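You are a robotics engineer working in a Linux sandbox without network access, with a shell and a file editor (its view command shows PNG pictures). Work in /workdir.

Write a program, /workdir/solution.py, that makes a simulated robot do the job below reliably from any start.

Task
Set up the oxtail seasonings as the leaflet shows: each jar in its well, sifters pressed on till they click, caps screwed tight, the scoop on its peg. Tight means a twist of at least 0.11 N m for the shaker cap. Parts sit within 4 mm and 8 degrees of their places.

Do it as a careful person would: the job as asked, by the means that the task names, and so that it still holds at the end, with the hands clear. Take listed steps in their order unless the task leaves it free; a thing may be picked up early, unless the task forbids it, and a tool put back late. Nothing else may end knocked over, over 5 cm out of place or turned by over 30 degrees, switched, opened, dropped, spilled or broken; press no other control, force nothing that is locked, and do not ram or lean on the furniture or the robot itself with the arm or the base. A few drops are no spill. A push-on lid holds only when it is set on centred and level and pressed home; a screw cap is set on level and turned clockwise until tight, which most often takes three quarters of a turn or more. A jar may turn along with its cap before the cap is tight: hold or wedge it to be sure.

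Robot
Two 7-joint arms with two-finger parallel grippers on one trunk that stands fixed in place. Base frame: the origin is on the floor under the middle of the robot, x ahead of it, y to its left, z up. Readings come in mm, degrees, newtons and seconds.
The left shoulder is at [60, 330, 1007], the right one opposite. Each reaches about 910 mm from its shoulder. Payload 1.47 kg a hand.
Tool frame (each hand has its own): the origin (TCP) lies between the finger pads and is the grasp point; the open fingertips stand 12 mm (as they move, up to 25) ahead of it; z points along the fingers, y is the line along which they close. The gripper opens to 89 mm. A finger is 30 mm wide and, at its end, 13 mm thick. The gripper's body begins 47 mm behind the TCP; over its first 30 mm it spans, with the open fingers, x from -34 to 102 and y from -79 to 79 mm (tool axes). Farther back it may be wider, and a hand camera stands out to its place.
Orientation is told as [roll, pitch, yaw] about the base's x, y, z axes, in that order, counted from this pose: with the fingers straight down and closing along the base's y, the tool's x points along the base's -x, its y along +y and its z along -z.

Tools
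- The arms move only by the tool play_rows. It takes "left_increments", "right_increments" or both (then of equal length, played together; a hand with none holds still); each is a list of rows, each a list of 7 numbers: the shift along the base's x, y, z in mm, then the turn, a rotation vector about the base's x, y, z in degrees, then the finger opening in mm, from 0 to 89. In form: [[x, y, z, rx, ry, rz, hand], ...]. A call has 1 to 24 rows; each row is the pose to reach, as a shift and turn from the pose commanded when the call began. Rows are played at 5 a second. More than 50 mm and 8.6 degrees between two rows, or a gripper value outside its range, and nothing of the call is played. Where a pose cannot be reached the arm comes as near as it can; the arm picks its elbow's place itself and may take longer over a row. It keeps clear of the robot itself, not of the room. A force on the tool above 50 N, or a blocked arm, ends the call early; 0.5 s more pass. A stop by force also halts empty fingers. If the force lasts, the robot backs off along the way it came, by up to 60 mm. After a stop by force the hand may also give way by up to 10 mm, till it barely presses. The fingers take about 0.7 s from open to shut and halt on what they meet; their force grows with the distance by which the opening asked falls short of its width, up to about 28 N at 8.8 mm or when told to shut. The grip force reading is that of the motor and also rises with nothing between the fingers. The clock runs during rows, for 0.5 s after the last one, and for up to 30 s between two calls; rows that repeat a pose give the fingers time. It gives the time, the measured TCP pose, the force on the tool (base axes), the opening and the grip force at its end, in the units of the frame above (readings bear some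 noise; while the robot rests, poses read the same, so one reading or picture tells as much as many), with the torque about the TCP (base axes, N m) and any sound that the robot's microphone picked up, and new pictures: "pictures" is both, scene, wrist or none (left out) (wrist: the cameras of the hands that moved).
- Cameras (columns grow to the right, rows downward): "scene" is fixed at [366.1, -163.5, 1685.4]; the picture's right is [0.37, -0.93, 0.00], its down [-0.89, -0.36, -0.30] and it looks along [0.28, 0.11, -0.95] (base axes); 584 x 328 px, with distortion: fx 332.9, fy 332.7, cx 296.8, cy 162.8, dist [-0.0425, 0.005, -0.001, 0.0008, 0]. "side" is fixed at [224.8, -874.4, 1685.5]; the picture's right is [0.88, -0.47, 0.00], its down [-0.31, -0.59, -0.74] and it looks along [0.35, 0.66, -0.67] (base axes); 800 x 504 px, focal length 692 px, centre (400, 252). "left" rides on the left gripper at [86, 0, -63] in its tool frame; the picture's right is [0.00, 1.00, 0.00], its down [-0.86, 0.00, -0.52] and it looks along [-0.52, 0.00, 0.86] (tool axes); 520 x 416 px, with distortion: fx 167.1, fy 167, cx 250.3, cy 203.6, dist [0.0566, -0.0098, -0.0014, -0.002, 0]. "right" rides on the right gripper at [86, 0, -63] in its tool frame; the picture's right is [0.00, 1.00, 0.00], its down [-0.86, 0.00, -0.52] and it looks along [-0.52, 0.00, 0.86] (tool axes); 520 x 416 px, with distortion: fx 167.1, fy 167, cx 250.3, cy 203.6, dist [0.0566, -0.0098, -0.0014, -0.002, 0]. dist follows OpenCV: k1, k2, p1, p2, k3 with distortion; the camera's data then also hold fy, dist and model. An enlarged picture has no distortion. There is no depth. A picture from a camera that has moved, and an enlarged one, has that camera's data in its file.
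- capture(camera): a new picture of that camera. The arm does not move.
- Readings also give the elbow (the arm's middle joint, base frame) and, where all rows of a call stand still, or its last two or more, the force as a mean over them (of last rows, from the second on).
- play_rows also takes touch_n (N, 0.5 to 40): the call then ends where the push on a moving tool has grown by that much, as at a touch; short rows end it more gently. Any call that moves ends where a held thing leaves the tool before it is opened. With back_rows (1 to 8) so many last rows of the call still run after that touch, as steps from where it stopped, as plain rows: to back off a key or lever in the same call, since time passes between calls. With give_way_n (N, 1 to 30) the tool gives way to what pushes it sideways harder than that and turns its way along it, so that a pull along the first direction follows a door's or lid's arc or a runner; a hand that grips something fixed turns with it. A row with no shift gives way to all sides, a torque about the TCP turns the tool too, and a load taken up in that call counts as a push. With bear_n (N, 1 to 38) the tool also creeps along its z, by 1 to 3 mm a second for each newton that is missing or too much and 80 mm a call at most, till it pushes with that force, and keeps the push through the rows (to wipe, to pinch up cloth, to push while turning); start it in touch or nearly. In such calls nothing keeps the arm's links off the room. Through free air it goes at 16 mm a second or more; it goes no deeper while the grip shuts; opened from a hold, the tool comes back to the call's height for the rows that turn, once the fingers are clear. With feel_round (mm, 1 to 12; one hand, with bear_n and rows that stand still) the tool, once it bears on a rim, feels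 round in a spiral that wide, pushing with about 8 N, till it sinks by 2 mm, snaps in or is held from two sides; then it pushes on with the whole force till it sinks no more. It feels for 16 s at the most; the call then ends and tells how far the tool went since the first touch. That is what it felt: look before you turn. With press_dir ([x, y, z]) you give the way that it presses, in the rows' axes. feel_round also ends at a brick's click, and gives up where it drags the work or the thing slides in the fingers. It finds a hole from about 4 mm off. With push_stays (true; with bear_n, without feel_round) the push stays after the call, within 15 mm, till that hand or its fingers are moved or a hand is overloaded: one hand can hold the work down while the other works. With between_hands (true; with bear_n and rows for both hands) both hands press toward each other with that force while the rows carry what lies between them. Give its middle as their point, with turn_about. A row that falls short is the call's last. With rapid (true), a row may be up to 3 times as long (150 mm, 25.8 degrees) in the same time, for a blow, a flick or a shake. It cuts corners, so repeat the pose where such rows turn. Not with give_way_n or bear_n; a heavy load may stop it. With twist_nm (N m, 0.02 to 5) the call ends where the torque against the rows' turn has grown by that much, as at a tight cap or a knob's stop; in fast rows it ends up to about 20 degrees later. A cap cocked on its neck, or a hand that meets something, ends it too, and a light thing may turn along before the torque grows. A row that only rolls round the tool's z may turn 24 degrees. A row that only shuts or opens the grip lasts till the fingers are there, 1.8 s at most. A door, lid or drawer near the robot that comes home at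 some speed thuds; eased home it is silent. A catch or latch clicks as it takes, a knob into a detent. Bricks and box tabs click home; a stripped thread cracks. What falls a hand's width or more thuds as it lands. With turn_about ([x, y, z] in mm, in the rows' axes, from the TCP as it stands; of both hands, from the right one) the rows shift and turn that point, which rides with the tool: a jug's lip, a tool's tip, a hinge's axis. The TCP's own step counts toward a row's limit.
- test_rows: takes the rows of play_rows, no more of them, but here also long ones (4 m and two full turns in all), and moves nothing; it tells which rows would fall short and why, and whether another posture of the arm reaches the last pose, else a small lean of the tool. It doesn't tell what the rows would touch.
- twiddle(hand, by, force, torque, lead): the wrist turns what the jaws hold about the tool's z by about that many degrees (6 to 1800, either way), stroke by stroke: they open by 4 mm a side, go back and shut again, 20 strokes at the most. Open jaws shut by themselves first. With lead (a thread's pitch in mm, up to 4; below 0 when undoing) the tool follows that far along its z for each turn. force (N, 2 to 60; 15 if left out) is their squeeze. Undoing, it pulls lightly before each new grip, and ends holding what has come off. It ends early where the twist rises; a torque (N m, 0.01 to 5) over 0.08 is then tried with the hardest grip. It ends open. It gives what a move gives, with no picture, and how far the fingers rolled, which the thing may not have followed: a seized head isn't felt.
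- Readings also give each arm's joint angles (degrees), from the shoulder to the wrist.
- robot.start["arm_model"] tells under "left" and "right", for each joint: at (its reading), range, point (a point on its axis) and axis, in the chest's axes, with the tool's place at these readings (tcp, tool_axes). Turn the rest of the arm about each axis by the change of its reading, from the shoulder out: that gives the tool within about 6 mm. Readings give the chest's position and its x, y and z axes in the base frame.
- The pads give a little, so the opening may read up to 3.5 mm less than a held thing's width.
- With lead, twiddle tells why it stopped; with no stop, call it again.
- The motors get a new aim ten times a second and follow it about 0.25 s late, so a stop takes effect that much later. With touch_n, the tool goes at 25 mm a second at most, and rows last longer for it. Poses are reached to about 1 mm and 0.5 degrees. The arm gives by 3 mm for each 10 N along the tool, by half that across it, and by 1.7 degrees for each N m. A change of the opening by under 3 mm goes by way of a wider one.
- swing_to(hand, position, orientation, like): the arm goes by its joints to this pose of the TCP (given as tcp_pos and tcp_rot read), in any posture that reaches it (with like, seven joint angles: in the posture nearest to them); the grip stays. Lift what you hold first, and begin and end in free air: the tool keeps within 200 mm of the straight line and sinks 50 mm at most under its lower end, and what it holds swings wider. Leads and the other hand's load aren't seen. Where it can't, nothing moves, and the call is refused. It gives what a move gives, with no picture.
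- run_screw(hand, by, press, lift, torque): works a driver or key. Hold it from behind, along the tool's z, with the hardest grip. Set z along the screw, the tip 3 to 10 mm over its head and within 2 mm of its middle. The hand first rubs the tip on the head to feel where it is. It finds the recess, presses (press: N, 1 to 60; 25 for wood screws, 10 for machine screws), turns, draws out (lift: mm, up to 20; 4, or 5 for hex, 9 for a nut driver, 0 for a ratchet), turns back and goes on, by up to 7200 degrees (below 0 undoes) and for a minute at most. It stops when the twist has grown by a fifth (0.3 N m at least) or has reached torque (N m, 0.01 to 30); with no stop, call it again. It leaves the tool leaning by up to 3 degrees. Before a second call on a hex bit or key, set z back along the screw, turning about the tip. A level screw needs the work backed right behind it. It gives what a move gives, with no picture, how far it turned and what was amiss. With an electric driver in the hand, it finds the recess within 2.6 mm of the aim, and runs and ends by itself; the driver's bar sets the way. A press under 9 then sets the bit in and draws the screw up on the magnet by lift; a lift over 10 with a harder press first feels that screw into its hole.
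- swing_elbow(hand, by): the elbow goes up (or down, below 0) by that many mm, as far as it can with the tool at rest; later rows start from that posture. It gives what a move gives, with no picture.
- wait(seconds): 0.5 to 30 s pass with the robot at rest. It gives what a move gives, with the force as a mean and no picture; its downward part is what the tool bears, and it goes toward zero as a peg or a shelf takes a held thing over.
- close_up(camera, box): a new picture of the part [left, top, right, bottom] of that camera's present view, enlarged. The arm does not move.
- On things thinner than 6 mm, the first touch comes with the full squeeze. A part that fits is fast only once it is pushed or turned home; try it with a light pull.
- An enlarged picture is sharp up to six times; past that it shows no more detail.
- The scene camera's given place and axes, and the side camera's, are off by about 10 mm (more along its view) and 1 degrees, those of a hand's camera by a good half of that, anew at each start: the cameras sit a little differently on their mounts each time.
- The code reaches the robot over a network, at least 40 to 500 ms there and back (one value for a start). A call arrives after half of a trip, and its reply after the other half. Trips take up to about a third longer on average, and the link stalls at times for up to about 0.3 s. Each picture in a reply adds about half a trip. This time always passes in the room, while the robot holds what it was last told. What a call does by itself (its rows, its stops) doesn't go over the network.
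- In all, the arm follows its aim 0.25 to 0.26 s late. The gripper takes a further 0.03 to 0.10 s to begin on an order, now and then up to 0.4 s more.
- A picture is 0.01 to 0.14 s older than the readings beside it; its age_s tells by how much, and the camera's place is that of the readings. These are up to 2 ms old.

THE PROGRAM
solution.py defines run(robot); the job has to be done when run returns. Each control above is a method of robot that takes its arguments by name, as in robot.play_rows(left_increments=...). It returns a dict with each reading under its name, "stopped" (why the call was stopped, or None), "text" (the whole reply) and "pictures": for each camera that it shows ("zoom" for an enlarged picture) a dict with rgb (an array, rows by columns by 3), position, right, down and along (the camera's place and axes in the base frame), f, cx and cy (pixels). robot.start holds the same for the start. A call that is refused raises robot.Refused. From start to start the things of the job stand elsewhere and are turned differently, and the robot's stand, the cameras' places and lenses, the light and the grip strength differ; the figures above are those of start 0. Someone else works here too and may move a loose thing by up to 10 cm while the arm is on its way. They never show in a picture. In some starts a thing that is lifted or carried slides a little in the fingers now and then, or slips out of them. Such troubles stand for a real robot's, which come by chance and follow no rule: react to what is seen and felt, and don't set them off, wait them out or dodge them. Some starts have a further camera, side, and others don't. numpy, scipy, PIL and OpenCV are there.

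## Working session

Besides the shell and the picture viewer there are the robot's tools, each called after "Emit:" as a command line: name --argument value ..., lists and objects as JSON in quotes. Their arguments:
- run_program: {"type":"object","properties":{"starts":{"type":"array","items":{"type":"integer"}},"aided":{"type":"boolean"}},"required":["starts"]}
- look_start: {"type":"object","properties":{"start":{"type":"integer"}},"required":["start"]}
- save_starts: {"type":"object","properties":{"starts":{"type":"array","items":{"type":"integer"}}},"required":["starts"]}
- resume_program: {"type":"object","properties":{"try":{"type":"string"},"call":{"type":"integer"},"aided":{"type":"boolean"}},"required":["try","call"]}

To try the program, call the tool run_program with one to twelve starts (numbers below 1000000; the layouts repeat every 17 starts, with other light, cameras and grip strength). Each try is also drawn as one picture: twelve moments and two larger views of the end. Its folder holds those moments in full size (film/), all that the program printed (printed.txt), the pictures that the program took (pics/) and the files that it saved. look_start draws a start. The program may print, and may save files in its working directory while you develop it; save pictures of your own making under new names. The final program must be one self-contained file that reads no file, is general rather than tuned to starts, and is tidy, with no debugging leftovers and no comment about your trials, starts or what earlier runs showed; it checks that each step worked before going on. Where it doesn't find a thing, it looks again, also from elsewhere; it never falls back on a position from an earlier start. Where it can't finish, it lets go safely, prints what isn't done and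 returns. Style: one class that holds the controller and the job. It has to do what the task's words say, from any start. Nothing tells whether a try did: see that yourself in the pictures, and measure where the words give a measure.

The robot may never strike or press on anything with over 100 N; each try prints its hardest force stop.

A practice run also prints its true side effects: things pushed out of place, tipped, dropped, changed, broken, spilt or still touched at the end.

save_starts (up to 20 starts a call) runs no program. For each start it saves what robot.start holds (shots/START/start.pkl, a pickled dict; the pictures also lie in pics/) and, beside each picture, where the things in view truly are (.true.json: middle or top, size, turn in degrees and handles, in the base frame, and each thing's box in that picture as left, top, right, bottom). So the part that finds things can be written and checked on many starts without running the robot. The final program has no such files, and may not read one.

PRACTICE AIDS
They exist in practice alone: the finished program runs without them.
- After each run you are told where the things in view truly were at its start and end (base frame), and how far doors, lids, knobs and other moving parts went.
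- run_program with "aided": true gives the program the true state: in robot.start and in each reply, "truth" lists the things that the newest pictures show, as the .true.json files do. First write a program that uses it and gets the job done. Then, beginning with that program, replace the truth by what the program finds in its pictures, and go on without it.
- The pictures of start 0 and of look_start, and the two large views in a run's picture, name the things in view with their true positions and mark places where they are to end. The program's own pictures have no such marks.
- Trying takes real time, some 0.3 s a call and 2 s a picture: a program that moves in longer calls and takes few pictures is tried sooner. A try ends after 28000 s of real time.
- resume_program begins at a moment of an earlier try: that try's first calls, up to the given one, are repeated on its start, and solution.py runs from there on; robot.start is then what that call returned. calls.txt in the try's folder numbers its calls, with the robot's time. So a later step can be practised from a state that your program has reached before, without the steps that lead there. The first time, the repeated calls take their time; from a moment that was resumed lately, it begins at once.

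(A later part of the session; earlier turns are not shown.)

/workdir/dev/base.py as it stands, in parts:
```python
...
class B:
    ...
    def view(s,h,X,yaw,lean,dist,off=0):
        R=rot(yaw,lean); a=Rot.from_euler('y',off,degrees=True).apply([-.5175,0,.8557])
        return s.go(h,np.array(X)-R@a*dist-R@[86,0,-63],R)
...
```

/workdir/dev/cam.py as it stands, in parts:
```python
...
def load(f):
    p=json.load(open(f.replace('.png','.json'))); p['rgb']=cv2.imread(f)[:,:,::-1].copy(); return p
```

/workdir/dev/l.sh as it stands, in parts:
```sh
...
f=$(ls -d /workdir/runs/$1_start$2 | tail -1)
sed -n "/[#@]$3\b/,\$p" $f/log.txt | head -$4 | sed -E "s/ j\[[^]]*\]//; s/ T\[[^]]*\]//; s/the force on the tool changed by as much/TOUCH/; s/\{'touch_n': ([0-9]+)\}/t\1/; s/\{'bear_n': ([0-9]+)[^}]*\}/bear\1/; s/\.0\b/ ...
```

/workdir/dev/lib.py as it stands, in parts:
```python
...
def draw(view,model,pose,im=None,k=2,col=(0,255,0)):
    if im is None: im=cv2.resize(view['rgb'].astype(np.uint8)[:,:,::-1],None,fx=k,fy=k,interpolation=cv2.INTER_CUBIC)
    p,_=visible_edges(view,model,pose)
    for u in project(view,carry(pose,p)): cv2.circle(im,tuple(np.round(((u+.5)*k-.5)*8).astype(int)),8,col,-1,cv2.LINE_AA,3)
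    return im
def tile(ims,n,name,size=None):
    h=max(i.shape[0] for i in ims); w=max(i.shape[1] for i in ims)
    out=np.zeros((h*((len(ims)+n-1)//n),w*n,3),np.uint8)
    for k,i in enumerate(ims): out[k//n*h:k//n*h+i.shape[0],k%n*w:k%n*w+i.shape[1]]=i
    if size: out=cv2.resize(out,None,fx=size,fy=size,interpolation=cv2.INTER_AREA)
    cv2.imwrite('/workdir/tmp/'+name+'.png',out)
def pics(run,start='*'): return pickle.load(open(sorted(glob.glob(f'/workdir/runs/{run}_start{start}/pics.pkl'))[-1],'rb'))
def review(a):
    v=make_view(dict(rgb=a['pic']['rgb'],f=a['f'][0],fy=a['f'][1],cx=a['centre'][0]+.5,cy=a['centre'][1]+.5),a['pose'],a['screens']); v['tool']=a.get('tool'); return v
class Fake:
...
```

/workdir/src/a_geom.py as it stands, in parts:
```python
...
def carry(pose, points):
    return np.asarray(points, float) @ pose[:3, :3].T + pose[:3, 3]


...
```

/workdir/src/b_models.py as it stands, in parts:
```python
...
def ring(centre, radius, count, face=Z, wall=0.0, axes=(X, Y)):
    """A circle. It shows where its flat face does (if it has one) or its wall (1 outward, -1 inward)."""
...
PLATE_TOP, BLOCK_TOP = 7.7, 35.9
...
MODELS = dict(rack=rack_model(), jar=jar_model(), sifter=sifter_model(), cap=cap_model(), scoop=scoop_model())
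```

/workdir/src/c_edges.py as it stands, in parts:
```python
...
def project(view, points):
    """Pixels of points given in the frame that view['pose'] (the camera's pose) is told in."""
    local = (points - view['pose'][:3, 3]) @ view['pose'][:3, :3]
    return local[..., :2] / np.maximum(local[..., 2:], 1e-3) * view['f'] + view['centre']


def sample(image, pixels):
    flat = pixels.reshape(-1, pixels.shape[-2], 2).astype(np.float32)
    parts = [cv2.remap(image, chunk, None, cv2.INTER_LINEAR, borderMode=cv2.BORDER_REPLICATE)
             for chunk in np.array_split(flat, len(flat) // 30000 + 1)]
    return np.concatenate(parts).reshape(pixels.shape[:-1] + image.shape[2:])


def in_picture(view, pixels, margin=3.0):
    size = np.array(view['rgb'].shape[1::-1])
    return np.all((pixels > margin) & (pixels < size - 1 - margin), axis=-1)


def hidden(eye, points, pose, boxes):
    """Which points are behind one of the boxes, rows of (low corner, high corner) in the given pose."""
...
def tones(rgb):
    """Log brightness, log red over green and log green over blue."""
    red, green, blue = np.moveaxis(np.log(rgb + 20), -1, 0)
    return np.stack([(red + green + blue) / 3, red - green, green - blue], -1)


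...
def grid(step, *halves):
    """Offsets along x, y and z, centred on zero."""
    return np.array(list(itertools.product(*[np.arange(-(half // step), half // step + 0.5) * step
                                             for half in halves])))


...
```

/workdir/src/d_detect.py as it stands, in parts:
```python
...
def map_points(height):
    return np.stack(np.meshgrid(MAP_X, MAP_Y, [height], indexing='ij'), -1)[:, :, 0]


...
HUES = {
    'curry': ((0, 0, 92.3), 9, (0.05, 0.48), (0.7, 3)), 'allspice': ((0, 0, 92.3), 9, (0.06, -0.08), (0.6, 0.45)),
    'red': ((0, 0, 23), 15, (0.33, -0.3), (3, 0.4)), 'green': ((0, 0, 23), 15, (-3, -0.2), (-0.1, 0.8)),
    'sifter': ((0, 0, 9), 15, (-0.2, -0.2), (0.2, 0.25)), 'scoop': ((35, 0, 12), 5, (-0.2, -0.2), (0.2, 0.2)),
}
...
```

Emit:
run_program --starts '[100,101,102,103,104,105,106,107,108,109,110,111]'

```text
start 100: the program ran to its end; ended at 609 s after 295 calls; force stops 0; side effects: none; picture: runs/027_start100/film.png
truly, at the start (base frame, mm): square curry jar middle [573.0, 59.0, 790.0], turned 162.0 degrees; square allspice jar middle [632.0, 255.0, 790.0], turned 66.0 degrees; measuring scoop middle [790.0, 231.0, 749.0], turned 32.0 degrees; sifter middle [706.0, -94.0, 744.0], turned 178.0 degrees; shaker cap middle [565.0, -114.0, 751.0], turned 23.0 degrees; sifter middle [757.0, -187.0, 744.0], turned 22.0 degrees; shaker cap middle [679.0, -246.0, 751.0], turned 169.0 degrees; pepper sauce pot middle [595.0, 690.0, 756.0], turned -90.0 degrees; large curried oxtail piece middle [586.0, -424.0, 761.0], turned 131.0 degrees
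truly, at the end (base frame, mm): square curry jar middle [721.0, 104.0, 798.0], turned -91.0 degrees; square allspice jar middle [720.0, 16.0, 798.0], turned 179.0 degrees; measuring scoop middle [653.0, 59.0, 757.0], turned -90.0 degrees; sifter middle [721.0, 104.0, 847.0], turned 131.0 degrees; shaker cap middle [721.0, 104.0, 843.0], turned -21.0 degrees; sifter middle [720.0, 16.0, 847.0], turned 92.0 degrees; shaker cap middle [720.0, 16.0, 843.0], turned 79.0 degrees; small curried oxtail piece middle [583.0, -498.0, 761.0], turned -70.0 degrees; large curried oxtail piece middle [587.0, -575.0, 761.0], turned 64.0 degrees; large curried oxtail piece middle [586.0, -424.0, 761.0], turned 131.0 degrees; butcher tray middle [620.0, -500.0, 747.0], turned -90.0 degrees; large curried oxtail piece middle [654.0, -500.0, 761.0], turned -3.0 degrees; pepper sauce pot middle [595.0, 690.0, 756.0], turned -90.0 degrees
All steps are done.

start 101: the program ran to its end; ended at 319 s after 153 calls; force stops 0; side effects: none; picture: runs/027_start101/film.png
truly, at the start (base frame, mm): square curry jar middle [707.0, 247.0, 790.0], turned 66.0 degrees; square allspice jar middle [779.0, 141.0, 790.0], turned -66.0 degrees; measuring scoop middle [600.0, 112.0, 749.0], turned -130.0 degrees; sifter middle [790.0, -194.0, 744.0], turned -144.0 degrees; shaker cap middle [683.0, -270.0, 751.0], turned -173.0 degrees; sifter middle [559.0, -223.0, 744.0], turned -125.0 degrees; shaker cap middle [571.0, -135.0, 751.0], turned -114.0 degrees
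truly, at the end (base frame, mm): square curry jar middle [722.0, 5.0, 798.0], turned -179.0 degrees; square allspice jar middle [779.0, 141.0, 790.0], turned -66.0 degrees; measuring scoop middle [600.0, 112.0, 749.0], turned -130.0 degrees; sifter middle [790.0, -194.0, 744.0], turned -144.0 degrees; shaker cap middle [683.0, -270.0, 751.0], turned -173.0 degrees; sifter middle [559.0, -223.0, 744.0], turned -125.0 degrees; shaker cap middle [571.0, -135.0, 751.0], turned -114.0 degrees; large curried oxtail piece middle [587.0, -524.0, 761.0], turned 131.0 degrees; small curried oxtail piece middle [583.0, -598.0, 761.0], turned -70.0 degrees; pepper sauce pot middle [595.0, 590.0, 756.0], turned -90.0 degrees; large curried oxtail piece middle [587.0, -675.0, 761.0], turned 64.0 degrees; butcher tray middle [620.0, -600.0, 747.0], turned -90.0 degrees; large curried oxtail piece middle [654.0, -525.0, 761.0], turned -70.0 degrees
Not done: the allspice jar in its well, and all later steps

start 102: the program ran to its end; ended at 616 s after 311 calls; force stops 0; side effects: none; picture: runs/027_start102/film.png
truly, at the start (base frame, mm): square curry jar middle [563.0, -100.0, 790.0], turned 85.0 degrees; square allspice jar middle [813.0, 41.0, 790.0], turned 12.0 degrees; measuring scoop middle [736.0, 124.0, 749.0], turned 165.0 degrees; sifter middle [831.0, -115.0, 744.0], turned -103.0 degrees; shaker cap middle [689.0, -263.0, 751.0], turned -156.0 degrees; sifter middle [654.0, -339.0, 744.0], turned 106.0 degrees; shaker cap middle [571.0, -186.0, 751.0], turned 116.0 degrees
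truly, at the end (base frame, mm): square curry jar middle [721.0, 4.0, 798.0], turned 178.0 degrees; square allspice jar middle [721.0, -84.0, 798.0], turned -1.0 degrees; measuring scoop middle [653.0, -40.0, 757.0], turned -89.0 degrees; sifter middle [721.0, -84.0, 847.0], turned -133.0 degrees; shaker cap middle [721.0, 4.0, 843.0], turned 112.0 degrees; sifter middle [721.0, 4.0, 847.0], turned -151.0 degrees; shaker cap middle [721.0, -84.0, 843.0], turned 41.0 degrees; large curried oxtail piece middle [587.0, -524.0, 761.0], turned 131.0 degrees; small curried oxtail piece middle [583.0, -598.0, 761.0], turned -70.0 degrees; pepper sauce pot middle [595.0, 590.0, 756.0], turned -90.0 degrees; large curried oxtail piece middle [587.0, -675.0, 761.0], turned 64.0 degrees; butcher tray middle [620.0, -600.0, 747.0], turned -90.0 degrees; large curried oxtail piece middle [654.0, -525.0, 761.0], turned -70.0 degrees
All steps are done.

start 103: the program ran to its end; ended at 752 s after 319 calls; force stops 0; side effects: none; picture: runs/027_start103/film.png
truly, at the start (base frame, mm): square curry jar middle [575.0, 53.0, 790.0], turned 82.0 degrees; square allspice jar middle [606.0, 275.0, 790.0], turned 136.0 degrees; measuring scoop middle [802.0, -16.0, 749.0], turned -65.0 degrees; sifter middle [565.0, 166.0, 744.0], turned -21.0 degrees; shaker cap middle [612.0, -79.0, 751.0], turned -174.0 degrees; sifter middle [553.0, -155.0, 744.0], turned -39.0 degrees; shaker cap middle [699.0, 227.0, 751.0], turned -120.0 degrees
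truly, at the end (base frame, mm): square curry jar middle [721.0, 105.0, 798.0], turned 179.0 degrees; square allspice jar middle [721.0, 16.0, 798.0], turned 179.0 degrees; measuring scoop middle [653.0, 60.0, 757.0], turned -90.0 degrees; sifter middle [721.0, 16.0, 847.0], turned -18.0 degrees; shaker cap middle [721.0, 105.0, 843.0], turned 139.0 degrees; sifter middle [721.0, 105.0, 847.0], turned 106.0 degrees; shaker cap middle [721.0, 16.0, 843.0], turned 74.0 degrees; small curried oxtail piece middle [583.0, -498.0, 761.0], turned -70.0 degrees; large curried oxtail piece middle [587.0, -575.0, 761.0], turned 64.0 degrees; large curried oxtail piece middle [586.0, -424.0, 761.0], turned 131.0 degrees; butcher tray middle [620.0, -500.0, 747.0], turned -90.0 degrees; large curried oxtail piece middle [654.0, -500.0, 761.0], turned -3.0 degrees
All steps are done.

start 104: the program ran to its end; ended at 1093 s after 440 calls; force stops 0; side effects: none; picture: runs/027_start104/film.png
truly, at the start (base frame, mm): square curry jar middle [638.0, 242.0, 790.0], turned -121.0 degrees; square allspice jar middle [728.0, 268.0, 790.0], turned -13.0 degrees; measuring scoop middle [570.0, 51.0, 749.0], turned -86.0 degrees; sifter middle [859.0, -173.0, 744.0], turned -180.0 degrees; shaker cap middle [697.0, -313.0, 751.0], turned 64.0 degrees; sifter middle [605.0, -255.0, 744.0], turned -84.0 degrees; shaker cap middle [571.0, -115.0, 751.0], turned 92.0 degrees; pepper sauce pot middle [595.0, 690.0, 756.0], turned -90.0 degrees; large curried oxtail piece middle [586.0, -424.0, 761.0], turned 131.0 degrees; large curried oxtail piece middle [654.0, -425.0, 761.0], turned -70.0 degrees; small curried oxtail piece middle [583.0, -498.0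, 761.0], turned -70.0 degrees
truly, at the end (base frame, mm): square curry jar middle [720.0, 104.0, 798.0], turned -90.0 degrees; square allspice jar middle [721.0, 17.0, 798.0], turned -90.0 degrees; measuring scoop middle [570.0, 51.0, 749.0], turned -86.0 degrees; sifter middle [726.0, 17.0, 853.0], turned 105.0 degrees; shaker cap middle [697.0, -313.0, 751.0], turned 64.0 degrees; sifter middle [720.0, 104.0, 847.0], turned 37.0 degrees; shaker cap middle [571.0, -115.0, 751.0], turned 92.0 degrees; small curried oxtail piece middle [583.0, -498.0, 761.0], turned -70.0 degrees; large curried oxtail piece middle [586.0, -424.0, 761.0], turned 131.0 degrees; large curried oxtail piece middle [587.0, -575.0, 761.0], turned 64.0 degrees; butcher tray middle [620.0, -500.0, 747.0], turned -90.0 degrees; large curried oxtail piece middle [654.0, -500.0, 761.0], turned -3.0 degrees; pepper sauce pot middle [595.0, 690.0, 756.0], turned -90.0 degrees
Not done: the sifter on the allspice jar, and all later steps

start 105: the program ran to its end; ended at 658 s after 294 calls; force stops 0; side effects: none; picture: runs/027_start105/film.png
truly, at the start (base frame, mm): square curry jar middle [552.0, 228.0, 790.0], turned 135.0 degrees; square allspice jar middle [687.0, 418.0, 790.0], turned 152.0 degrees; measuring scoop middle [657.0, -22.0, 749.0], turned 128.0 degrees; sifter middle [740.0, -151.0, 744.0], turned 142.0 degrees; shaker cap middle [551.0, -10.0, 751.0], turned 32.0 degrees; sifter middle [610.0, -217.0, 744.0], turned -56.0 degrees; shaker cap middle [798.0, -22.0, 751.0], turned 99.0 degrees; large curried oxtail piece middle [586.0, -325.0, 761.0], turned 131.0 degrees; large curried oxtail piece middle [654.0, -325.0, 761.0],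 turned -70.0 degrees; small curried oxtail piece middle [582.0, -399.0, 761.0], turned -70.0 degrees
truly, at the end (base frame, mm): square curry jar middle [721.0, 204.0, 798.0], turned 88.0 degrees; square allspice jar middle [721.0, 116.0, 798.0], turned 89.0 degrees; measuring scoop middle [653.0, 159.0, 757.0], turned -89.0 degrees; sifter middle [721.0, 116.0, 847.0], turned -148.0 degrees; shaker cap middle [721.0, 204.0, 843.0], turned -104.0 degrees; sifter middle [721.0, 204.0, 847.0], turned -104.0 degrees; shaker cap middle [721.0, 116.0, 843.0], turned -67.0 degrees; large curried oxtail piece middle [586.0, -475.0, 761.0], turned 64.0 degrees; small curried oxtail piece middle [582.0, -399.0, 761.0], turned -70.0 degrees; large curried oxtail piece middle [586.0, -325.0, 761.0], turned 131.0 degrees; butcher tray middle [620.0, -400.0, 747.0], turned -90.0 degrees; small curried oxtail piece middle [654.0, -476.0, 761.0], turned -3.0 degrees
All steps are done.

start 106: the program ran to its end; ended at 640 s after 316 calls; force stops 0; side effects: none; picture: runs/027_start106/film.png
truly, at the start (base frame, mm): square curry jar middle [575.0, 50.0, 790.0], turned -106.0 degrees; square allspice jar middle [613.0, 331.0, 790.0], turned -137.0 degrees; measuring scoop middle [716.0, 354.0, 749.0], turned 79.0 degrees; sifter middle [622.0, -30.0, 744.0], turned 30.0 degrees; shaker cap middle [718.0, -124.0, 751.0], turned 89.0 degrees; sifter middle [717.0, -39.0, 744.0], turned 171.0 degrees; shaker cap middle [653.0, -139.0, 751.0], turned 179.0 degrees; large curried oxtail piece middle [587.0, -525.0, 761.0], turned 64.0 degrees; small curried oxtail piece middle [654.0, -526.0, 761.0], turned -3.0 degrees; small curried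 oxtail piece middle [583.0, -448.0, 761.0], turned -70.0 degrees; butcher tray middle [620.0, -450.0, 747.0], turned -90.0 degrees; large curried oxtail piece middle [654.0, -450.0, 761.0], turned -3.0 degrees; large curried oxtail piece middle [586.0, -374.0, 761.0], turned 131.0 degrees; large curried oxtail piece middle [654.0, -375.0, 761.0], turned -70.0 degrees; pepper sauce pot middle [595.0, 740.0, 756.0], turned -90.0 degrees; scotch bonnet pepper middle [825.0, -677.0, 756.0], turned -40.0 degrees
truly, at the end (base frame, mm): square curry jar middle [721.0, 154.0, 798.0], turned -91.0 degrees; square allspice jar middle [721.0, 66.0, 798.0], turned -92.0 degrees; measuring scoop middle [654.0, 110.0, 757.0], turned -90.0 degrees; sifter middle [721.0, 154.0, 847.0], turned 89.0 degrees; shaker cap middle [721.0, 154.0, 843.0], turned -167.0 degrees; sifter middle [721.0, 66.0, 847.0], turned -135.0 degrees; shaker cap middle [721.0, 66.0, 843.0], turned 57.0 degrees; large curried oxtail piece middle [587.0, -525.0, 761.0], turned 64.0 degrees; small curried oxtail piece middle [583.0, -448.0, 761.0], turned -70.0 degrees; large curried oxtail piece middle [586.0, -374.0, 761.0], turned 131.0 degrees; butcher tray middle [620.0, -450.0, 747.0], turned -90.0 degrees
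All steps are done.

start 107: the program ran to its end; ended at 678 s after 308 calls; force stops 0; side effects: none; picture: runs/027_start107/film.png
truly, at the start (base frame, mm): square curry jar middle [578.0, 267.0, 790.0], turned 60.0 degrees; square allspice jar middle [826.0, 186.0, 790.0], turned 25.0 degrees; measuring scoop middle [710.0, -76.0, 749.0], turned 93.0 degrees; sifter middle [752.0, 237.0, 744.0], turned 104.0 degrees; shaker cap middle [560.0, 141.0, 751.0], turned -161.0 degrees; sifter middle [831.0, -59.0, 744.0], turned -4.0 degrees; shaker cap middle [607.0, -147.0, 751.0], turned 150.0 degrees; large curried oxtail piece middle [586.0, -374.0, 761.0], turned 131.0 degrees; large curried oxtail piece middle [654.0, -375.0, 761.0], turned -70.0 degrees; small curried oxtail piece middle [583.0, -448.0, 761.0], turned -70.0 degrees; butcher tray middle [620.0, -450.0, 747.0], turned -90.0 degrees
truly, at the end (base frame, mm): square curry jar middle [721.0, 154.0, 798.0], turned -2.0 degrees; square allspice jar middle [721.0, 66.0, 798.0], turned -92.0 degrees; measuring scoop middle [653.0, 108.0, 757.0], turned -89.0 degrees; sifter middle [721.0, 154.0, 847.0], turned 88.0 degrees; shaker cap middle [721.0, 154.0, 843.0], turned 61.0 degrees; sifter middle [721.0, 66.0, 847.0], turned -24.0 degrees; shaker cap middle [721.0, 66.0, 843.0], turned -4.0 degrees; large curried oxtail piece middle [587.0, -525.0, 761.0], turned 64.0 degrees; small curried oxtail piece middle [583.0, -448.0, 761.0], turned -70.0 degrees; large curried oxtail piece middle [586.0, -374.0, 761.0], turned 131.0 degrees; butcher tray middle [620.0, -450.0, 747.0], turned -90.0 degrees
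All steps are done.

start 108: the program ran to its end; ended at 897 s after 389 calls; force stops 0; side effects: none; picture: runs/027_start108/film.png
truly, at the start (base frame, mm): square curry jar middle [581.0, 219.0, 790.0], turned 47.0 degrees; square allspice jar middle [695.0, 183.0, 790.0], turned 84.0 degrees; measuring scoop middle [563.0, -21.0, 749.0], turned -71.0 degrees; sifter middle [838.0, -49.0, 744.0], turned 9.0 degrees; shaker cap middle [729.0, -322.0, 751.0], turned -120.0 degrees; sifter middle [557.0, -194.0, 744.0], turned 80.0 degrees; shaker cap middle [717.0, -221.0, 751.0], turned 17.0 degrees; pepper sauce pot middle [595.0, 640.0, 756.0], turned -90.0 degrees; large curried oxtail piece middle [586.0, -474.0, 761.0], turned 131.0 degrees; large curried oxtail piece middle [654.0, -475.0, 761.0], turned -70.0 degrees; small curried oxtail piece middle [583.0, -548.0, 761.0], turned -70.0 degrees; butcher tray middle [620.0, -550.0, 747.0], turned -90.0 degrees; large curried oxtail piece middle [654.0, -550.0, 761.0], turned -3.0 degrees
truly, at the end (base frame, mm): square curry jar middle [721.0, 54.0, 798.0], turned 88.0 degrees; square allspice jar middle [721.0, -34.0, 798.0], turned 178.0 degrees; measuring scoop middle [653.0, 9.0, 757.0], turned -89.0 degrees; sifter middle [721.0, 54.0, 847.0], turned -19.0 degrees; shaker cap middle [721.0, 54.0, 843.0], turned 152.0 degrees; sifter middle [721.0, -34.0, 847.0], turned 169.0 degrees; shaker cap middle [721.0, -34.0, 843.0], turned -81.0 degrees; large curried oxtail piece middle [586.0, -474.0, 761.0], turned 131.0 degrees; small curried oxtail piece middle [583.0, -548.0, 761.0], turned -70.0 degrees; large curried oxtail piece middle [587.0, -625.0, 761.0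], turned 64.0 degrees; pepper sauce pot middle [595.0, 640.0, 756.0], turned -90.0 degrees; butcher tray middle [620.0, -550.0, 747.0], turned -90.0 degrees; large curried oxtail piece middle [654.0, -475.0, 761.0], turned -70.0 degrees
All steps are done.

start 109: the program ran to its end; ended at 628 s after 302 calls; force stops 0; side effects: none; picture: runs/027_start109/film.png
truly, at the start (base frame, mm): square curry jar middle [563.0, 152.0, 790.0], turned -49.0 degrees; square allspice jar middle [738.0, 171.0, 790.0], turned -103.0 degrees; measuring scoop middle [825.0, -59.0, 749.0], turned -76.0 degrees; sifter middle [584.0, 5.0, 744.0], turned 84.0 degrees; shaker cap middle [627.0, -218.0, 751.0], turned 83.0 degrees; sifter middle [680.0, -396.0, 744.0], turned -34.0 degrees; shaker cap middle [733.0, -213.0, 751.0], turned 173.0 degrees; large curried oxtail piece middle [587.0, -524.0, 761.0], turned 131.0 degrees; large curried oxtail piece middle [654.0, -525.0, 761.0], turned -70.0 degrees; small curried oxtail piece middle [583.0, -598.0, 761.0], turned -70.0 degrees
truly, at the end (base frame, mm): square curry jar middle [721.0, 4.0, 798.0], turned -1.0 degrees; square allspice jar middle [721.0, -84.0, 798.0], turned -91.0 degrees; measuring scoop middle [653.0, -41.0, 757.0], turned -90.0 degrees; sifter middle [721.0, -84.0, 847.0], turned 68.0 degrees; shaker cap middle [721.0, 4.0, 843.0], turned -8.0 degrees; sifter middle [721.0, 4.0, 847.0], turned 87.0 degrees; shaker cap middle [721.0, -84.0, 843.0], turned 113.0 degrees; large curried oxtail piece middle [587.0, -524.0, 761.0], turned 131.0 degrees; small curried oxtail piece middle [583.0, -598.0, 761.0], turned -70.0 degrees; pepper sauce pot middle [595.0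, 590.0, 756.0], turned -90.0 degrees; large curried oxtail piece middle [587.0, -675.0, 761.0], turned 64.0 degrees; butcher tray middle [620.0, -600.0, 747.0], turned -90.0 degrees; large curried oxtail piece middle [654.0, -525.0, 761.0], turned -70.0 degrees
All steps are done.

start 110: the program ran to its end; ended at 664 s after 309 calls; force stops 0; side effects: none; picture: runs/027_start110/film.png
truly, at the start (base frame, mm): square curry jar middle [714.0, 369.0, 790.0], turned 4.0 degrees; square allspice jar middle [719.0, 270.0, 790.0], turned -15.0 degrees; measuring scoop middle [813.0, 11.0, 749.0], turned 75.0 degrees; sifter middle [571.0, 65.0, 744.0], turned -161.0 degrees; shaker cap middle [559.0, -60.0, 751.0], turned -91.0 degrees; sifter middle [721.0, -61.0, 744.0], turned 70.0 degrees; shaker cap middle [580.0, -150.0, 751.0], turned -56.0 degrees; large curried oxtail piece middle [586.0, -374.0, 761.0], turned 131.0 degrees; large curried oxtail piece middle [654.0, -375.0, 761.0], turned -70.0 degrees; small curried oxtail piece middle [583.0, -448.0, 761.0], turned -70.0 degrees; butcher tray middle [620.0, -450.0, 747.0], turned -90.0 degrees; large curried oxtail piece middle [654.0, -450.0, 761.0], turned -3.0 degrees
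truly, at the end (base frame, mm): square curry jar middle [721.0, 154.0, 798.0], turned -1.0 degrees; square allspice jar middle [721.0, 66.0, 798.0], turned -2.0 degrees; measuring scoop middle [654.0, 108.0, 757.0], turned -89.0 degrees; sifter middle [721.0, 154.0, 847.0], turned -102.0 degrees; shaker cap middle [721.0, 154.0, 843.0], turned 148.0 degrees; sifter middle [721.0, 66.0, 847.0], turned 22.0 degrees; shaker cap middle [721.0, 66.0, 843.0], turned 167.0 degrees; large curried oxtail piece middle [587.0, -525.0, 761.0], turned 64.0 degrees; small curried oxtail piece middle [583.0, -448.0, 761.0], turned -70.0 degrees; large curried oxtail piece middle [586.0, -374.0, 761.0], turned 131.0 degrees; butcher tray middle [620.0, -450.0, 747.0], turned -90.0 degrees
All steps are done.

start 111: the program ran to its end; ended at 586 s after 293 calls; force stops 0; side effects: none; picture: runs/027_start111/film.png
truly, at the start (base frame, mm): square curry jar middle [731.0, 109.0, 790.0], turned 32.0 degrees; square allspice jar middle [598.0, 113.0, 790.0], turned 1.0 degrees; measuring scoop middle [730.0, 235.0, 749.0], turned -158.0 degrees; sifter middle [721.0, -299.0, 744.0], turned -33.0 degrees; shaker cap middle [590.0, -122.0, 751.0], turned 31.0 degrees; sifter middle [570.0, -285.0, 744.0], turned -152.0 degrees; shaker cap middle [731.0, -220.0, 751.0], turned -86.0 degrees
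truly, at the end (base frame, mm): square curry jar middle [721.0, 4.0, 798.0], turned 89.0 degrees; square allspice jar middle [721.0, -84.0, 798.0], turned -2.0 degrees; measuring scoop middle [653.0, -40.0, 757.0], turned -89.0 degrees; sifter middle [721.0, 4.0, 847.0], turned 55.0 degrees; shaker cap middle [721.0, 4.0, 843.0], turned -135.0 degrees; sifter middle [721.0, -84.0, 847.0], turned -49.0 degrees; shaker cap middle [721.0, -84.0, 843.0], turned -177.0 degrees; large curried oxtail piece middle [587.0, -524.0, 761.0], turned 131.0 degrees; small curried oxtail piece middle [583.0, -598.0, 761.0], turned -70.0 degrees; pepper sauce pot middle [595.0, 590.0, 756.0], turned -90.0 degrees; large curried oxtail piece middle [587.0, -675.0, 761.0], turned 64.0 degrees; butcher tray middle [620.0, -600.0, 747.0], turned -90.0 degrees; large curried oxtail piece middle [654.0, -525.0, 761.0], turned -70.0 degrees
All steps are done.
```

```bash
cd /workdir; python3 dev/sum.py 027 | sed 's/swing; //g; s/; swing//g' | grep -v "\] swing$" | cut -c1-420
```

```text
== 100 All steps are done.
  [allspice@74] >feel_in
  [first sifter curry@96] >feel_in
  [second sifter allspice@121] >feel_in
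== 101 Not done: the allspice jar in its well, and all later steps
  [curry@55] >feel_in
  [allspice@77] p24 left allspice 0.56 REJ; <take False; >survey; p32 left allspice 0.68 REJ; <take False; >survey; p40 left allspice 0.68 REJ; <take False; >survey; p48 left allspice 0.64 REJ; <take False; >survey; p56 left allspice 0.70 REJ; <take False; >survey; p64 left allspice 0.71 REJ; <take False; <put False
== 102 All steps are done.
  [allspice@53] p22 held 0.69/0.79 [-5.9,-1.3,-0.2] 4
  [curry@74] p26 held 0.49/0.57 [11.7,1.9,6.1] 17; >feel_in
  [scoop@265] <seat_scoop False; p49 held 0.81/0.95 [0.1,0.2,-1.9] 3
== 103 All steps are done.
  [scoop@53] >put_aside; >set_down
  [allspice@94] p30 held 0.49/0.83 [-2.6,0.7,-8.3] 3; >feel_in
  [first sifter curry@115] >feel_in
  [second sifter allspice@138] <take False; >survey; >feel_in
== 104 Not done: the sifter on the allspice jar, and all later steps
  [curry@53] >feel_in
  [allspice@75] p26 held 0.56/0.67 [3.8,1.1,1.3] 6; >feel_in
  [second sifter allspice@123] LEFT #140; <hover False; <seat False; >survey; >feel_in; <seat_sifter False; >feel_in; <seat_sifter False; >feel_in; <seat_sifter False; >feel_in; <seat_sifter False; p45 held 0.69/0.84 [-0.1,-0.3,-6.8] 2; >feel_in; <seat_sifter False; >feel_in; <seat_sifter False; >set_down; p47 held 0.77/0.90 [4.1,0.6,-7.8] 8; <seat False; >feel_in; <seat_sifter False; >feel_in; <seat_si
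== 105 All steps are done.
  [curry@51] >feel_in
  [allspice@73] p26 held 0.50/0.81 [-1.4,0.8,-5.9] 0
  [second sifter curry@93] >feel_in
  [first sifter allspice@115] >feel_in
  [scoop@265] p48 held 0.63/0.96 [-0.4,0.7,-1.2] 3
== 106 All steps are done.
  [allspice@76] LEFT #88; <hover False; <seat False; >survey
  [second sifter allspice@139] >feel_in
  [red curry@160] p47 held 0.79/0.97 [-1.5,-1.2,1.4] 1
  [scoop@271] LEFT #283; <hover False; <seat False; >survey; p61 held 0.80/0.96 [2.3,1.4,-1.8] 2
== 107 All steps are done.
  [] p19 scene allspice 0.37 REJ
  [allspice@53] >feel_in
  [second sifter curry@96] >feel_in
  [scoop@254] >put_aside; >set_down
== 108 All steps are done.
  [first sifter@56] >put_aside; >set_down
  [curry@77] >feel_in
  [allspice@102] p30 held 0.59/0.91 [-7.1,-0.5,-10.1] 8; <hover False; <hover False; <hover False; <hover False; <hover False; <hover False; >set_down; <seat False
  [first sifter curry@171] >feel_in
  [green allspice@286] p56 right green 0.00 REJ; <take False; >survey
== 109 All steps are done.
  [scoop@54] >put_aside; >set_down; p22 held 0.68/0.82 [2.2,-0.6,-4.9] 5
  [first sifter curry@115] >feel_in
  [second sifter allspice@143] >feel_in
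== 110 All steps are done.
  [curry@51] p22 held 0.69/0.90 [1.8,-0.9,0.5] 0
  [scoop@243] >put_aside; p47 right scoop 0.17 REJ; <take False; >survey
  [scoop@258] >put_aside; >set_down
== 111 All steps are done.
  [allspice@74] >feel_in
  [first sifter curry@100] >feel_in
  [second sifter allspice@121] >feel_in
```

```bash
cd /workdir && sed -n '/>put allspice/,$p' runs/027_start101/log.txt | sed -E "s/ j\[[^]]*\]//; s/ T\[[^]]*\]//; s/the force on the tool changed by as much/TOUCH/; s/\.0\b//g" | cut -c1-170 | head -50
```

```text
>put allspice @77
>take allspice left [113,-25,0] [0,0,68] @77
  . 176s #79 l n15  at[770.9,157.7,894.3] a[113,-25,0] e[-0.6,-0.6,1,0.4] F[0.2,0,-0.1] w61.7 
  p24 examine left allspice 0.56 moved [1.1,-0.1,0]  REJECTED
<take False
>survey @80
  . 183s #82 l n20  at[345.5,481.2,1061] a[64,-1,0] e[-1,1.4,1,0.5] F[-0.7,-0.1,-0.7] w61.7 
  . 184s #83 l n3  at[319.8,500.6,1061.3] a[60,0,0] e[-0.2,0.6,1.3,0.3] F[-0.3,0.2,0] w61.7 
  p26 examine scene red 0.63 moved [0.3,1.2,0]  
  p27 examine scene green 0.77 moved [0.9,3.7,0]  
  p28 examine scene first sifter 0.99 moved [-0.1,0.1,0]  
  p29 examine scene second sifter 1.00 moved [0.5,1,0]  
  p30 examine scene scoop 0.97 moved [2.3,4.6,0]  
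  p31 examine scene allspice 0.79 moved [5,14.9,0]  
>take allspice left [113,-25,0] [0,0,68] @90
  . 202s #92 l n20  at[762.2,160.4,957.8] a[113,-25,0] e[-0.4,-0.1,-2.7,0.2] F[-0.5,-0.6,0.5] w61.7 
  . 203s #93 l n4  at[771.8,158.7,890.3] a[113,-25,0] e[0.3,0.4,-3,0.2] F[0,0.2,-0.6] w61.7 
  p32 examine left allspice 0.68 moved [1.1,-0.2,0]  REJECTED
<take False
>survey @94
  . 210s #96 l n20  at[373.5,460.9,1060.8] a[66,-3,0] e[0.4,1.1,0.8,0.3] F[-0.1,0.4,0] w61.7 
  . 212s #97 l n4  at[318.8,500.6,1060.3] a[60,0,0] e[-1.2,0.6,0.3,0.3] F[-0.7,0.3,-0.4] w61.7 
  p34 examine scene red 0.63 moved [0.3,1.2,0]  
  p35 examine scene green 0.77 moved [0.9,3.7,0]  
  p36 examine scene first sifter 1.00 moved [-0.1,0.1,0]  
  p37 examine scene second sifter 1.00 moved [0.5,1,0]  
  p38 examine scene scoop 0.97 moved [2.3,4.6,0]  
  p39 examine scene allspice 0.79 moved [5,14.9,0]  
>take allspice left [113,-25,0] [0,0,68] @104
  . 228s #106 l n20  at[763.4,159.2,959.6] a[113,-25,0] e[0.7,-1.2,-0.5,0.3] F[0.6,-0.4,0.7] w61.7 
  . 230s #107 l n4  at[772.1,155.9,893.3] a[113,-25,0] e[0.6,-2.4,0,0.3] F[0.2,0.3,-0.4] w61.7 
  p40 examine left allspice 0.68 moved [2.3,-1.7,0]  REJECTED
<take False
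>survey @108
  . 236s #110 l n20  at[371.8,460.5,1060.1] a[66,-3,0] e[-1.4,1,0.1,0.2] F[-1.3,-0.8,0.9] w61.7 
  . 238s #111 l n4  at[319.5,501.3,1060.3] a[60,0,0] e[-0.5,1.3,0.3,0.4] F[-0.2,0,0] w61.7 
  p42 examine scene red 0.61 moved [0.3,1.2,0]  
  p43 examine scene green 0.77 moved [0.9,3.7,0]  
  p44 examine scene first sifter 1.00 moved [-0.1,0.1,0]  
  p45 examine scene second sifter 1.00 moved [0.5,1,0]  
  p46 examine scene scoop 0.97 moved [2.3,4.6,0]  
  p47 examine scene allspice 0.78 moved [5,14.9,0]  
>take allspice left [113,-25,0] [0,0,68] @118
  . 255s #120 l n20  at[763.5,158.8,961.5] a[113,-25,0] e[0.8,-1.6,1.4,0.4] F[-0.1,0.5,-0.1] w61.7 
  . 257s #121 l n4  at[770.5,157.8,893.7] a[113,-25,0] e[-1,-0.5,0.4,0.4] F[0.3,0,-0.2] w61.7 
  p48 examine left allspice 0.64 moved [0.1,-0.9,0]  REJECTED
<take False
>survey @122
  . 263s #124 l n20  at[349.7,481.5,1060.4] a[63,-1,0] e[3.2,1.7,0.4,0.3] F[-0.6,0.6,0.1] w61.7 
  . 265s #125 l n3  at[323.3,501.1,1060.2] a[60,0,0] e[3.3,1.1,0.2,0.3] F[0,0,0] w61.7 
```

```bash
cd /workdir && python3 - <<'E'
exec(open('/workdir/dev/lib.py').read())
ims=[]
for run,st,i,K in (('027',101,24,'jar'),('027',101,32,'jar'),('027',104,38,'sifter'),('027',104,41,'sifter')):
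    a=pics(run,st)[i]; print(a.get('name'),a['camera']); ims.append(draw(review(a),MODELS[K],a['fit'],k=1) if 'fit' in a else a['pic']['rgb'][:,:,::-1])
tile(ims,4,'a',0.75)
E
sed -n '/>put second sifter/,$p' runs/027_start104/log.txt | grep -v "^  \. " | sed -E "s/ j\[[^]]*\]//; s/ T\[[^]]*\]//; s/the force on the tool changed by as much/TOUCH/; s/\.0\b//g; s/\{'bear_n': ([0-9]+)[^}]*\}/bear\1/" | cut -c1-170 | head -24
```

```text
allspice left
allspice left
scoop scene
second sifter right
>put second sifter allspice @123
>take second sifter right [-180,-35,0] [4.4,0,29.6] @123
  ! swing right [-31,-33.1,-1.6,131.7,-0.9,81.3,-152.1] None
  p32 examine right second sifter 1.00 moved [-3.1,0.9,0]  
  p33 examine right second sifter 1.00 moved [-0.2,-0.2,0]  
>seat right [722,17,842] @138
>hover right [722,17,842] 10.5 @138
  ! 327s #140 r n16  at[779.1,-64.5,903] a[164,-35,0] e[61.5,-83.1,-2,12.7] F[-1.6,1,-0.3] w0 the held thing left the tool; the comman heard=thud
<hover False
<seat False
>survey @141
  p35 examine scene red 0.86 moved [0.8,-1.4,0]  
  p36 examine scene green 0.87 moved [1.7,-2.2,0]  
  p37 examine scene second sifter 0.87 moved [2.8,0,0]  
  p38 examine scene scoop 0.95 moved [-0.2,0.2,0]  
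>take second sifter right [-165,-30,0] [2.5,0,29.7] @149
  p39 examine right second sifter 0.93 moved [-2.3,0.2,0]  
  p40 examine right second sifter 0.91 moved [-0.2,-0.2,0]  
>seat right [722,17,842] @160
>hover right [722,17,842] 10.5 @160
  p41 held True 0.84 [0.4,1.2,0.6] free 0.94 [2,1.4,-4.7] 13 prior  now 
>seat_sifter right [722,17,842] @166
  ! 378s #167 r n7 {'touch_n': 3} at[720,20,878.1] a[152,-30,0] e[0.5,1,14.1,0.2] F[0.3,0.3,0.8] w37.7 TOUCH
>feel_in right 20 @167
```

View /workdir/tmp/a.png

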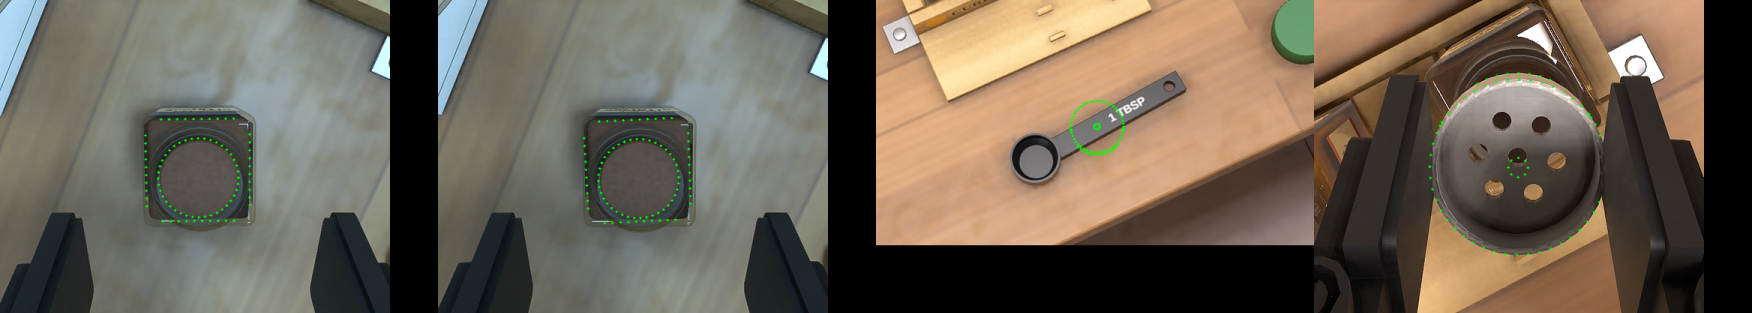

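```bash
cd /workdir && f=runs/027_start106/log.txt; grep -B4 -A8 "left the tool" $f | grep -v "scene \(red\|green\|first\|second\)" | sed -E "s/ j\[[^]]*\]//; s/ T\[[^]]*\]//; s/\.0\b//g" | cut -c1-170; cat runs/027_start106/calls.txt | sed -n 84,92p | cut -c1-150; sed -n '/>put allspice/,/>set_down/p' runs/027_start108/log.txt | sed -E "s/ j\[[^]]*\]//; s/ T\[[^]]*\]//; s/\.0\b//g" | cut -c1-150 | sed -n '10,22p'
```

```text
  . 175s #85 l n3  at[613.4,331.5,807.8] a[133,-5,0] e[0.3,0.2,0.1,0.2] F[0,0.2,0] w45.9 
  . 176s #86 l n5  at[613.6,332,831.5] a[133,-5,0] e[0.5,0.7,-1.2,0.2] F[-0.4,-0.2,-1.6] w45.9 
>seat left [721,66,747] @86
>hover left [721,66,747] 32.5 @86
  ! 179s #88 l n19  at[578,270.3,872] a[143,-5,0] e[-143.5,204.2,2,36.7] F[-0.3,-1.2,0.1] w0 the held thing left the tool; the comman
  . 181s #89 l n5  at[577.5,274.2,911.8] a[144,-5,0] e[-0.5,3.9,-0.2,0.3] F[-0.5,0,0.2] w0 
<hover False
<seat False
>survey @89
  . 186s #91 l n20  at[321.4,500.3,1060.4] a[60,0,0] e[1.4,0.3,0.4,0.2] F[-0.6,0.1,0.2] w0 
--
  . 566s #280 l n3  at[714,343.5,769.7] a[-102,5,0] e[0.4,0.6,0.3,0.4] F[0,0.2,0] w16 
  . 568s #281 l n5  at[715,343.8,796] a[-102,5,0] e[1.4,0.9,1.6,0.1] F[-0.1,-0.2,0] w16 
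>seat left [654,110,747] @281
>hover left [654,110,747] 21 @281
  ! 572s #283 l n20  at[697.1,280,940.6] a[-150,5,-2] e[15.5,52.1,0.4,39.1] F[0.2,0.4,-0.3] w0 the held thing left the tool; the comman heard=thud
  . 574s #284 l n5  at[698.1,280.5,979.3] a[-149,5,-2] e[1,0.5,-1.3,0.1] F[0,0.2,0.1] w0 
<hover False
<seat False
>survey @284
  . 579s #286 l n20  at[448.7,424.1,1061.5] a[112,2,-1] e[-2.2,0.1,1.5,0.3] F[0.2,0.2,-0.1] w0 
  . 582s #287 l n11  at[318.9,502.4,1060.8] a[60,0,0] e[-1.1,2.4,0.8,0.3] F[-0.5,0,-0.2] w0 
  p58 examine scene scoop 0.88 moved [-3.7,-1.7,0]  
>take scoop left [-133,5,0] [-10.3,0,29.2] @289
84 173.1 s play_rows
85 174.6 s play_rows
86 176.2 s play_rows
87 176.8 s test_rows
88 178.9 s play_rows
89 180.6 s play_rows
90 180.9 s test_rows
91 185.6 s play_rows
92 185.7 s capture
  . 251s #111 l n3  at[694.7,183.1,807.9] a[85,-20,0] e[0,-0.1,-0.4,0.4] F[0.1,0.1,0] w46.3 
  . 253s #112 l n5  at[694.2,183.6,833.2] a[85,-20,0] e[-0.5,0.4,-0.1,0.4] F[-0.5,0,-1.7] w46.3 
>seat left [721,-34,747] @112
>hover left [721,-34,747] 32.5 @112
  . 259s #114 l n20  at[720.2,-33,950.1] a[-179,-20,0] e[-0.7,0.9,0,0.4] F[0.6,0,-2] w45.9 
  . 261s #115 l n5  at[721.1,-33.4,869.8] a[-179,-20,0] e[0.2,0.5,-0.3,0.3] F[0.4,-0.2,-2.2] w45.9 
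  p30 held True 0.59 [-0.9,-0.9,-0.2] free 0.91 [-7.1,-0.5,-10.1] 8 prior  now 
<hover False
  . 264s #117 l n4  at[721.8,-33.9,881.8] a[-179,-20,0] e[0.7,-0.5,0,0] F[-0.1,-0.2,-1.6] w45.9 
>hover left [721,-34,747] 32.5 @117
  . 266s #119 l n5  at[713.6,-29.1,880.8] a[180,-12,0] e[-0.6,0,0.3,0.2] F[-0.2,-0.1,-1.8] w45.9 
  p31 held True 0.93 [-0.1,0,-0.1] free 0.86 [0,0,0] 0 prior  now 
<hover False
```

```bash
cd /workdir && cat > dev/ev_hue.py <<'E'
exec(open('/workdir/dev/lib.py').read())
from multiprocessing import Pool
def hue(view,pts): return np.median(tones(sample(view['smooth'],project(view,pts))),axis=0)[1:]
def one(f):
    A=pickle.load(open(f,'rb')); out=[]; cast={}
    rack=A[-1]['things']['rack']
    pts=carry(rack,grid(6.0,16,70,0)+(-34,0,PLATE_TOP))
    for cam in ('scene','left','right'):
        vs=[a for a in A[:12] if a['camera']==cam and a['radius'] in (120,140)]
        cast[cam]=np.median([hue(review(a),pts) for a in vs],axis=0)
    for a in A:
        if 'share' in a and a['share']>0.55:
            look=a['name'].split()[-1]; c,r,_,_=HUES[look]
            out.append((look,a['camera'],hue(review(a),carry(a['fit'],ring(np.array(c),r,24)[:,0])),cast[a['camera']],f.split('/')[-2]))
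    return out
R=sum(Pool(6).map(one,glob.glob('/workdir/runs/02[567]*/pics.pkl')),[])
for cam in ('scene','left','right'):
    c=np.array([r[3] for r in R if r[1]==cam]); print(cam,'cast',c.min(0),np.median(c,0),c.max(0))
for look in HUES:
    h=np.array([r[2] for r in R if r[0]==look]); c=np.array([r[3] for r in R if r[0]==look])
    print(look,len(h),'raw',h.min(0),h.max(0),'rel',(h-c).min(0),np.median(h-c,0),(h-c).max(0),'slope',[round(np.polyfit(c[:,k],h[:,k],1)[0],2) for k in (0,1)])
E
python3 dev/ev_hue.py; nproc
```

```text
scene cast [0.12 0.26] [0.19 0.33] [0.23 0.39]
left cast [-0.06  0.15] [0.19 0.34] [0.27 0.4 ]
right cast [0.08 0.27] [0.19 0.32] [0.25 0.37]
curry 108 raw [0.09 0.64] [0.42 0.93] rel [0.04 0.36] [0.15 0.5 ] [0.18 0.6 ] slope [np.float64(0.96), np.float64(0.92)]
allspice 123 raw [0.05 0.03] [0.36 0.26] rel [ 0.01 -0.21] [ 0.09 -0.14] [ 0.14 -0.09] slope [np.float64(0.9), np.float64(0.81)]
red 141 raw [ 0.52 -0.07] [1.26 0.06] rel [ 0.33 -0.39] [ 0.7  -0.32] [ 1.03 -0.28] slope [np.float64(0.92), np.float64(0.69)]
green 145 raw [-0.51  0.17] [-0.2  0.5] rel [-0.76 -0.13] [-0.56 -0.  ] [-0.38  0.11] slope [np.float64(-0.01), np.float64(1.53)]
sifter 271 raw [-0.04 -0.01] [0.09 0.12] rel [-0.2  -0.34] [-0.16 -0.28] [-0.06 -0.21] slope [np.float64(0.62), np.float64(0.65)]
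scoop 155 raw [-0.07 -0.06] [0.09 0.07] rel [-0.23 -0.37] [-0.17 -0.32] [-0.14 -0.28] slope [np.float64(0.81), np.float64(0.69)]
2
```

```bash
cd /workdir && cat > dev/ev_wood.py <<'E'
exec(open('/workdir/dev/lib.py').read())
rows=[]
for f in sorted(glob.glob('/workdir/runs/02[567]*/pics.pkl')):
    A=pickle.load(open(f,'rb'))
    for a in A:
        if a['radius']==0:
            view=review(a); points=map_points(748); pixels=project(view,points); seen=in_picture(view,pixels,1.0)
            for place,boxes in view['screens']: seen&=~hidden(view['pose'][:3,3],points,place,boxes)
            tone=tones(sample(view['rgb'],pixels)); mid=seen&(np.abs(points[...,0]-690)<170)&(np.abs(points[...,1])<350)
            old=np.median(tone[mid&(tone[...,1]>0.1)&(tone[...,2]>0.1)],axis=0); new=np.median(tone[mid],axis=0)
            rows.append(np.r_[old,new-old])
rows=np.array(rows); print(len(rows),rows.min(0),rows.max(0))
c=[]
for n in range(57):
    s=Fake(n).start
    c.append([np.median(tones(s['pictures'][k]['rgb'].astype(np.float32)).reshape(-1,3),axis=0)[1:] for k in ('scene','left','right')])
c=np.array(c); print(np.percentile(c,[0,5,50,95,100],axis=0).reshape(5,6))
E
python3 dev/ev_wood.py; python3 - <<'E'
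exec(open('/workdir/dev/lib.py').read())
A=pics('027',101); B=pics('027',104); C=pics('018',2)
ims=[A[2]['pic']['rgb'][:,:,::-1],A[20]['pic']['rgb'][:,:,::-1],B[33]['pic']['rgb'][:,:,::-1],B[39]['pic']['rgb'][:,:,::-1],B[40]['pic']['rgb'][:,:,::-1]]
c=[a for a in C if a.get('name') in('red','green') and a['camera']!='scene' and 'share' in a]; print([(a['name'],round(a['share'],2)) for a in c])
ims+=[c[-1]['pic']['rgb'][:,:,::-1]]
tile(ims,3,'a',0.9)
E
```

```text
72 [ 4.75  0.18  0.23 -0.   -0.01 -0.01] [ 5.12  0.3   0.34  0.01 -0.   -0.  ]
[[ 0.02  0.01  0.   -0.04  0.02 -0.01]
 [ 0.03  0.02  0.02 -0.01  0.06  0.  ]
 [ 0.08  0.07  0.08  0.05  0.1   0.05]
 [ 0.14  0.12  0.12  0.09  0.14  0.1 ]
 [ 0.16  0.13  0.16  0.12  0.15  0.12]]
[('red', 0.81), ('red', 0.67), ('red', 0.47), ('red', 0.09), ('red', 0.34), ('red', 0.1), ('green', 0.93), ('red', 0.16), ('red', 0.14), ('red', 0.27), ('red', 0.02), ('red', 0.1), ('red', 0.09), ('red', 0.11), ('red', 0.11), ('red', 0.7), ('red', 0.6), ('red', 0.62), ('red', 0.55), ('red', 0.21), ('red', 0.37), ('red', 0.1), ('green', 0.89), ('red', 0.67), ('red', 0.57), ('red', 0.54), ('red', 0.6), ('red', 0.62), ('red', 0.65), ('red', 0.58), ('red', 0.56), ('red', 0.73)]
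```

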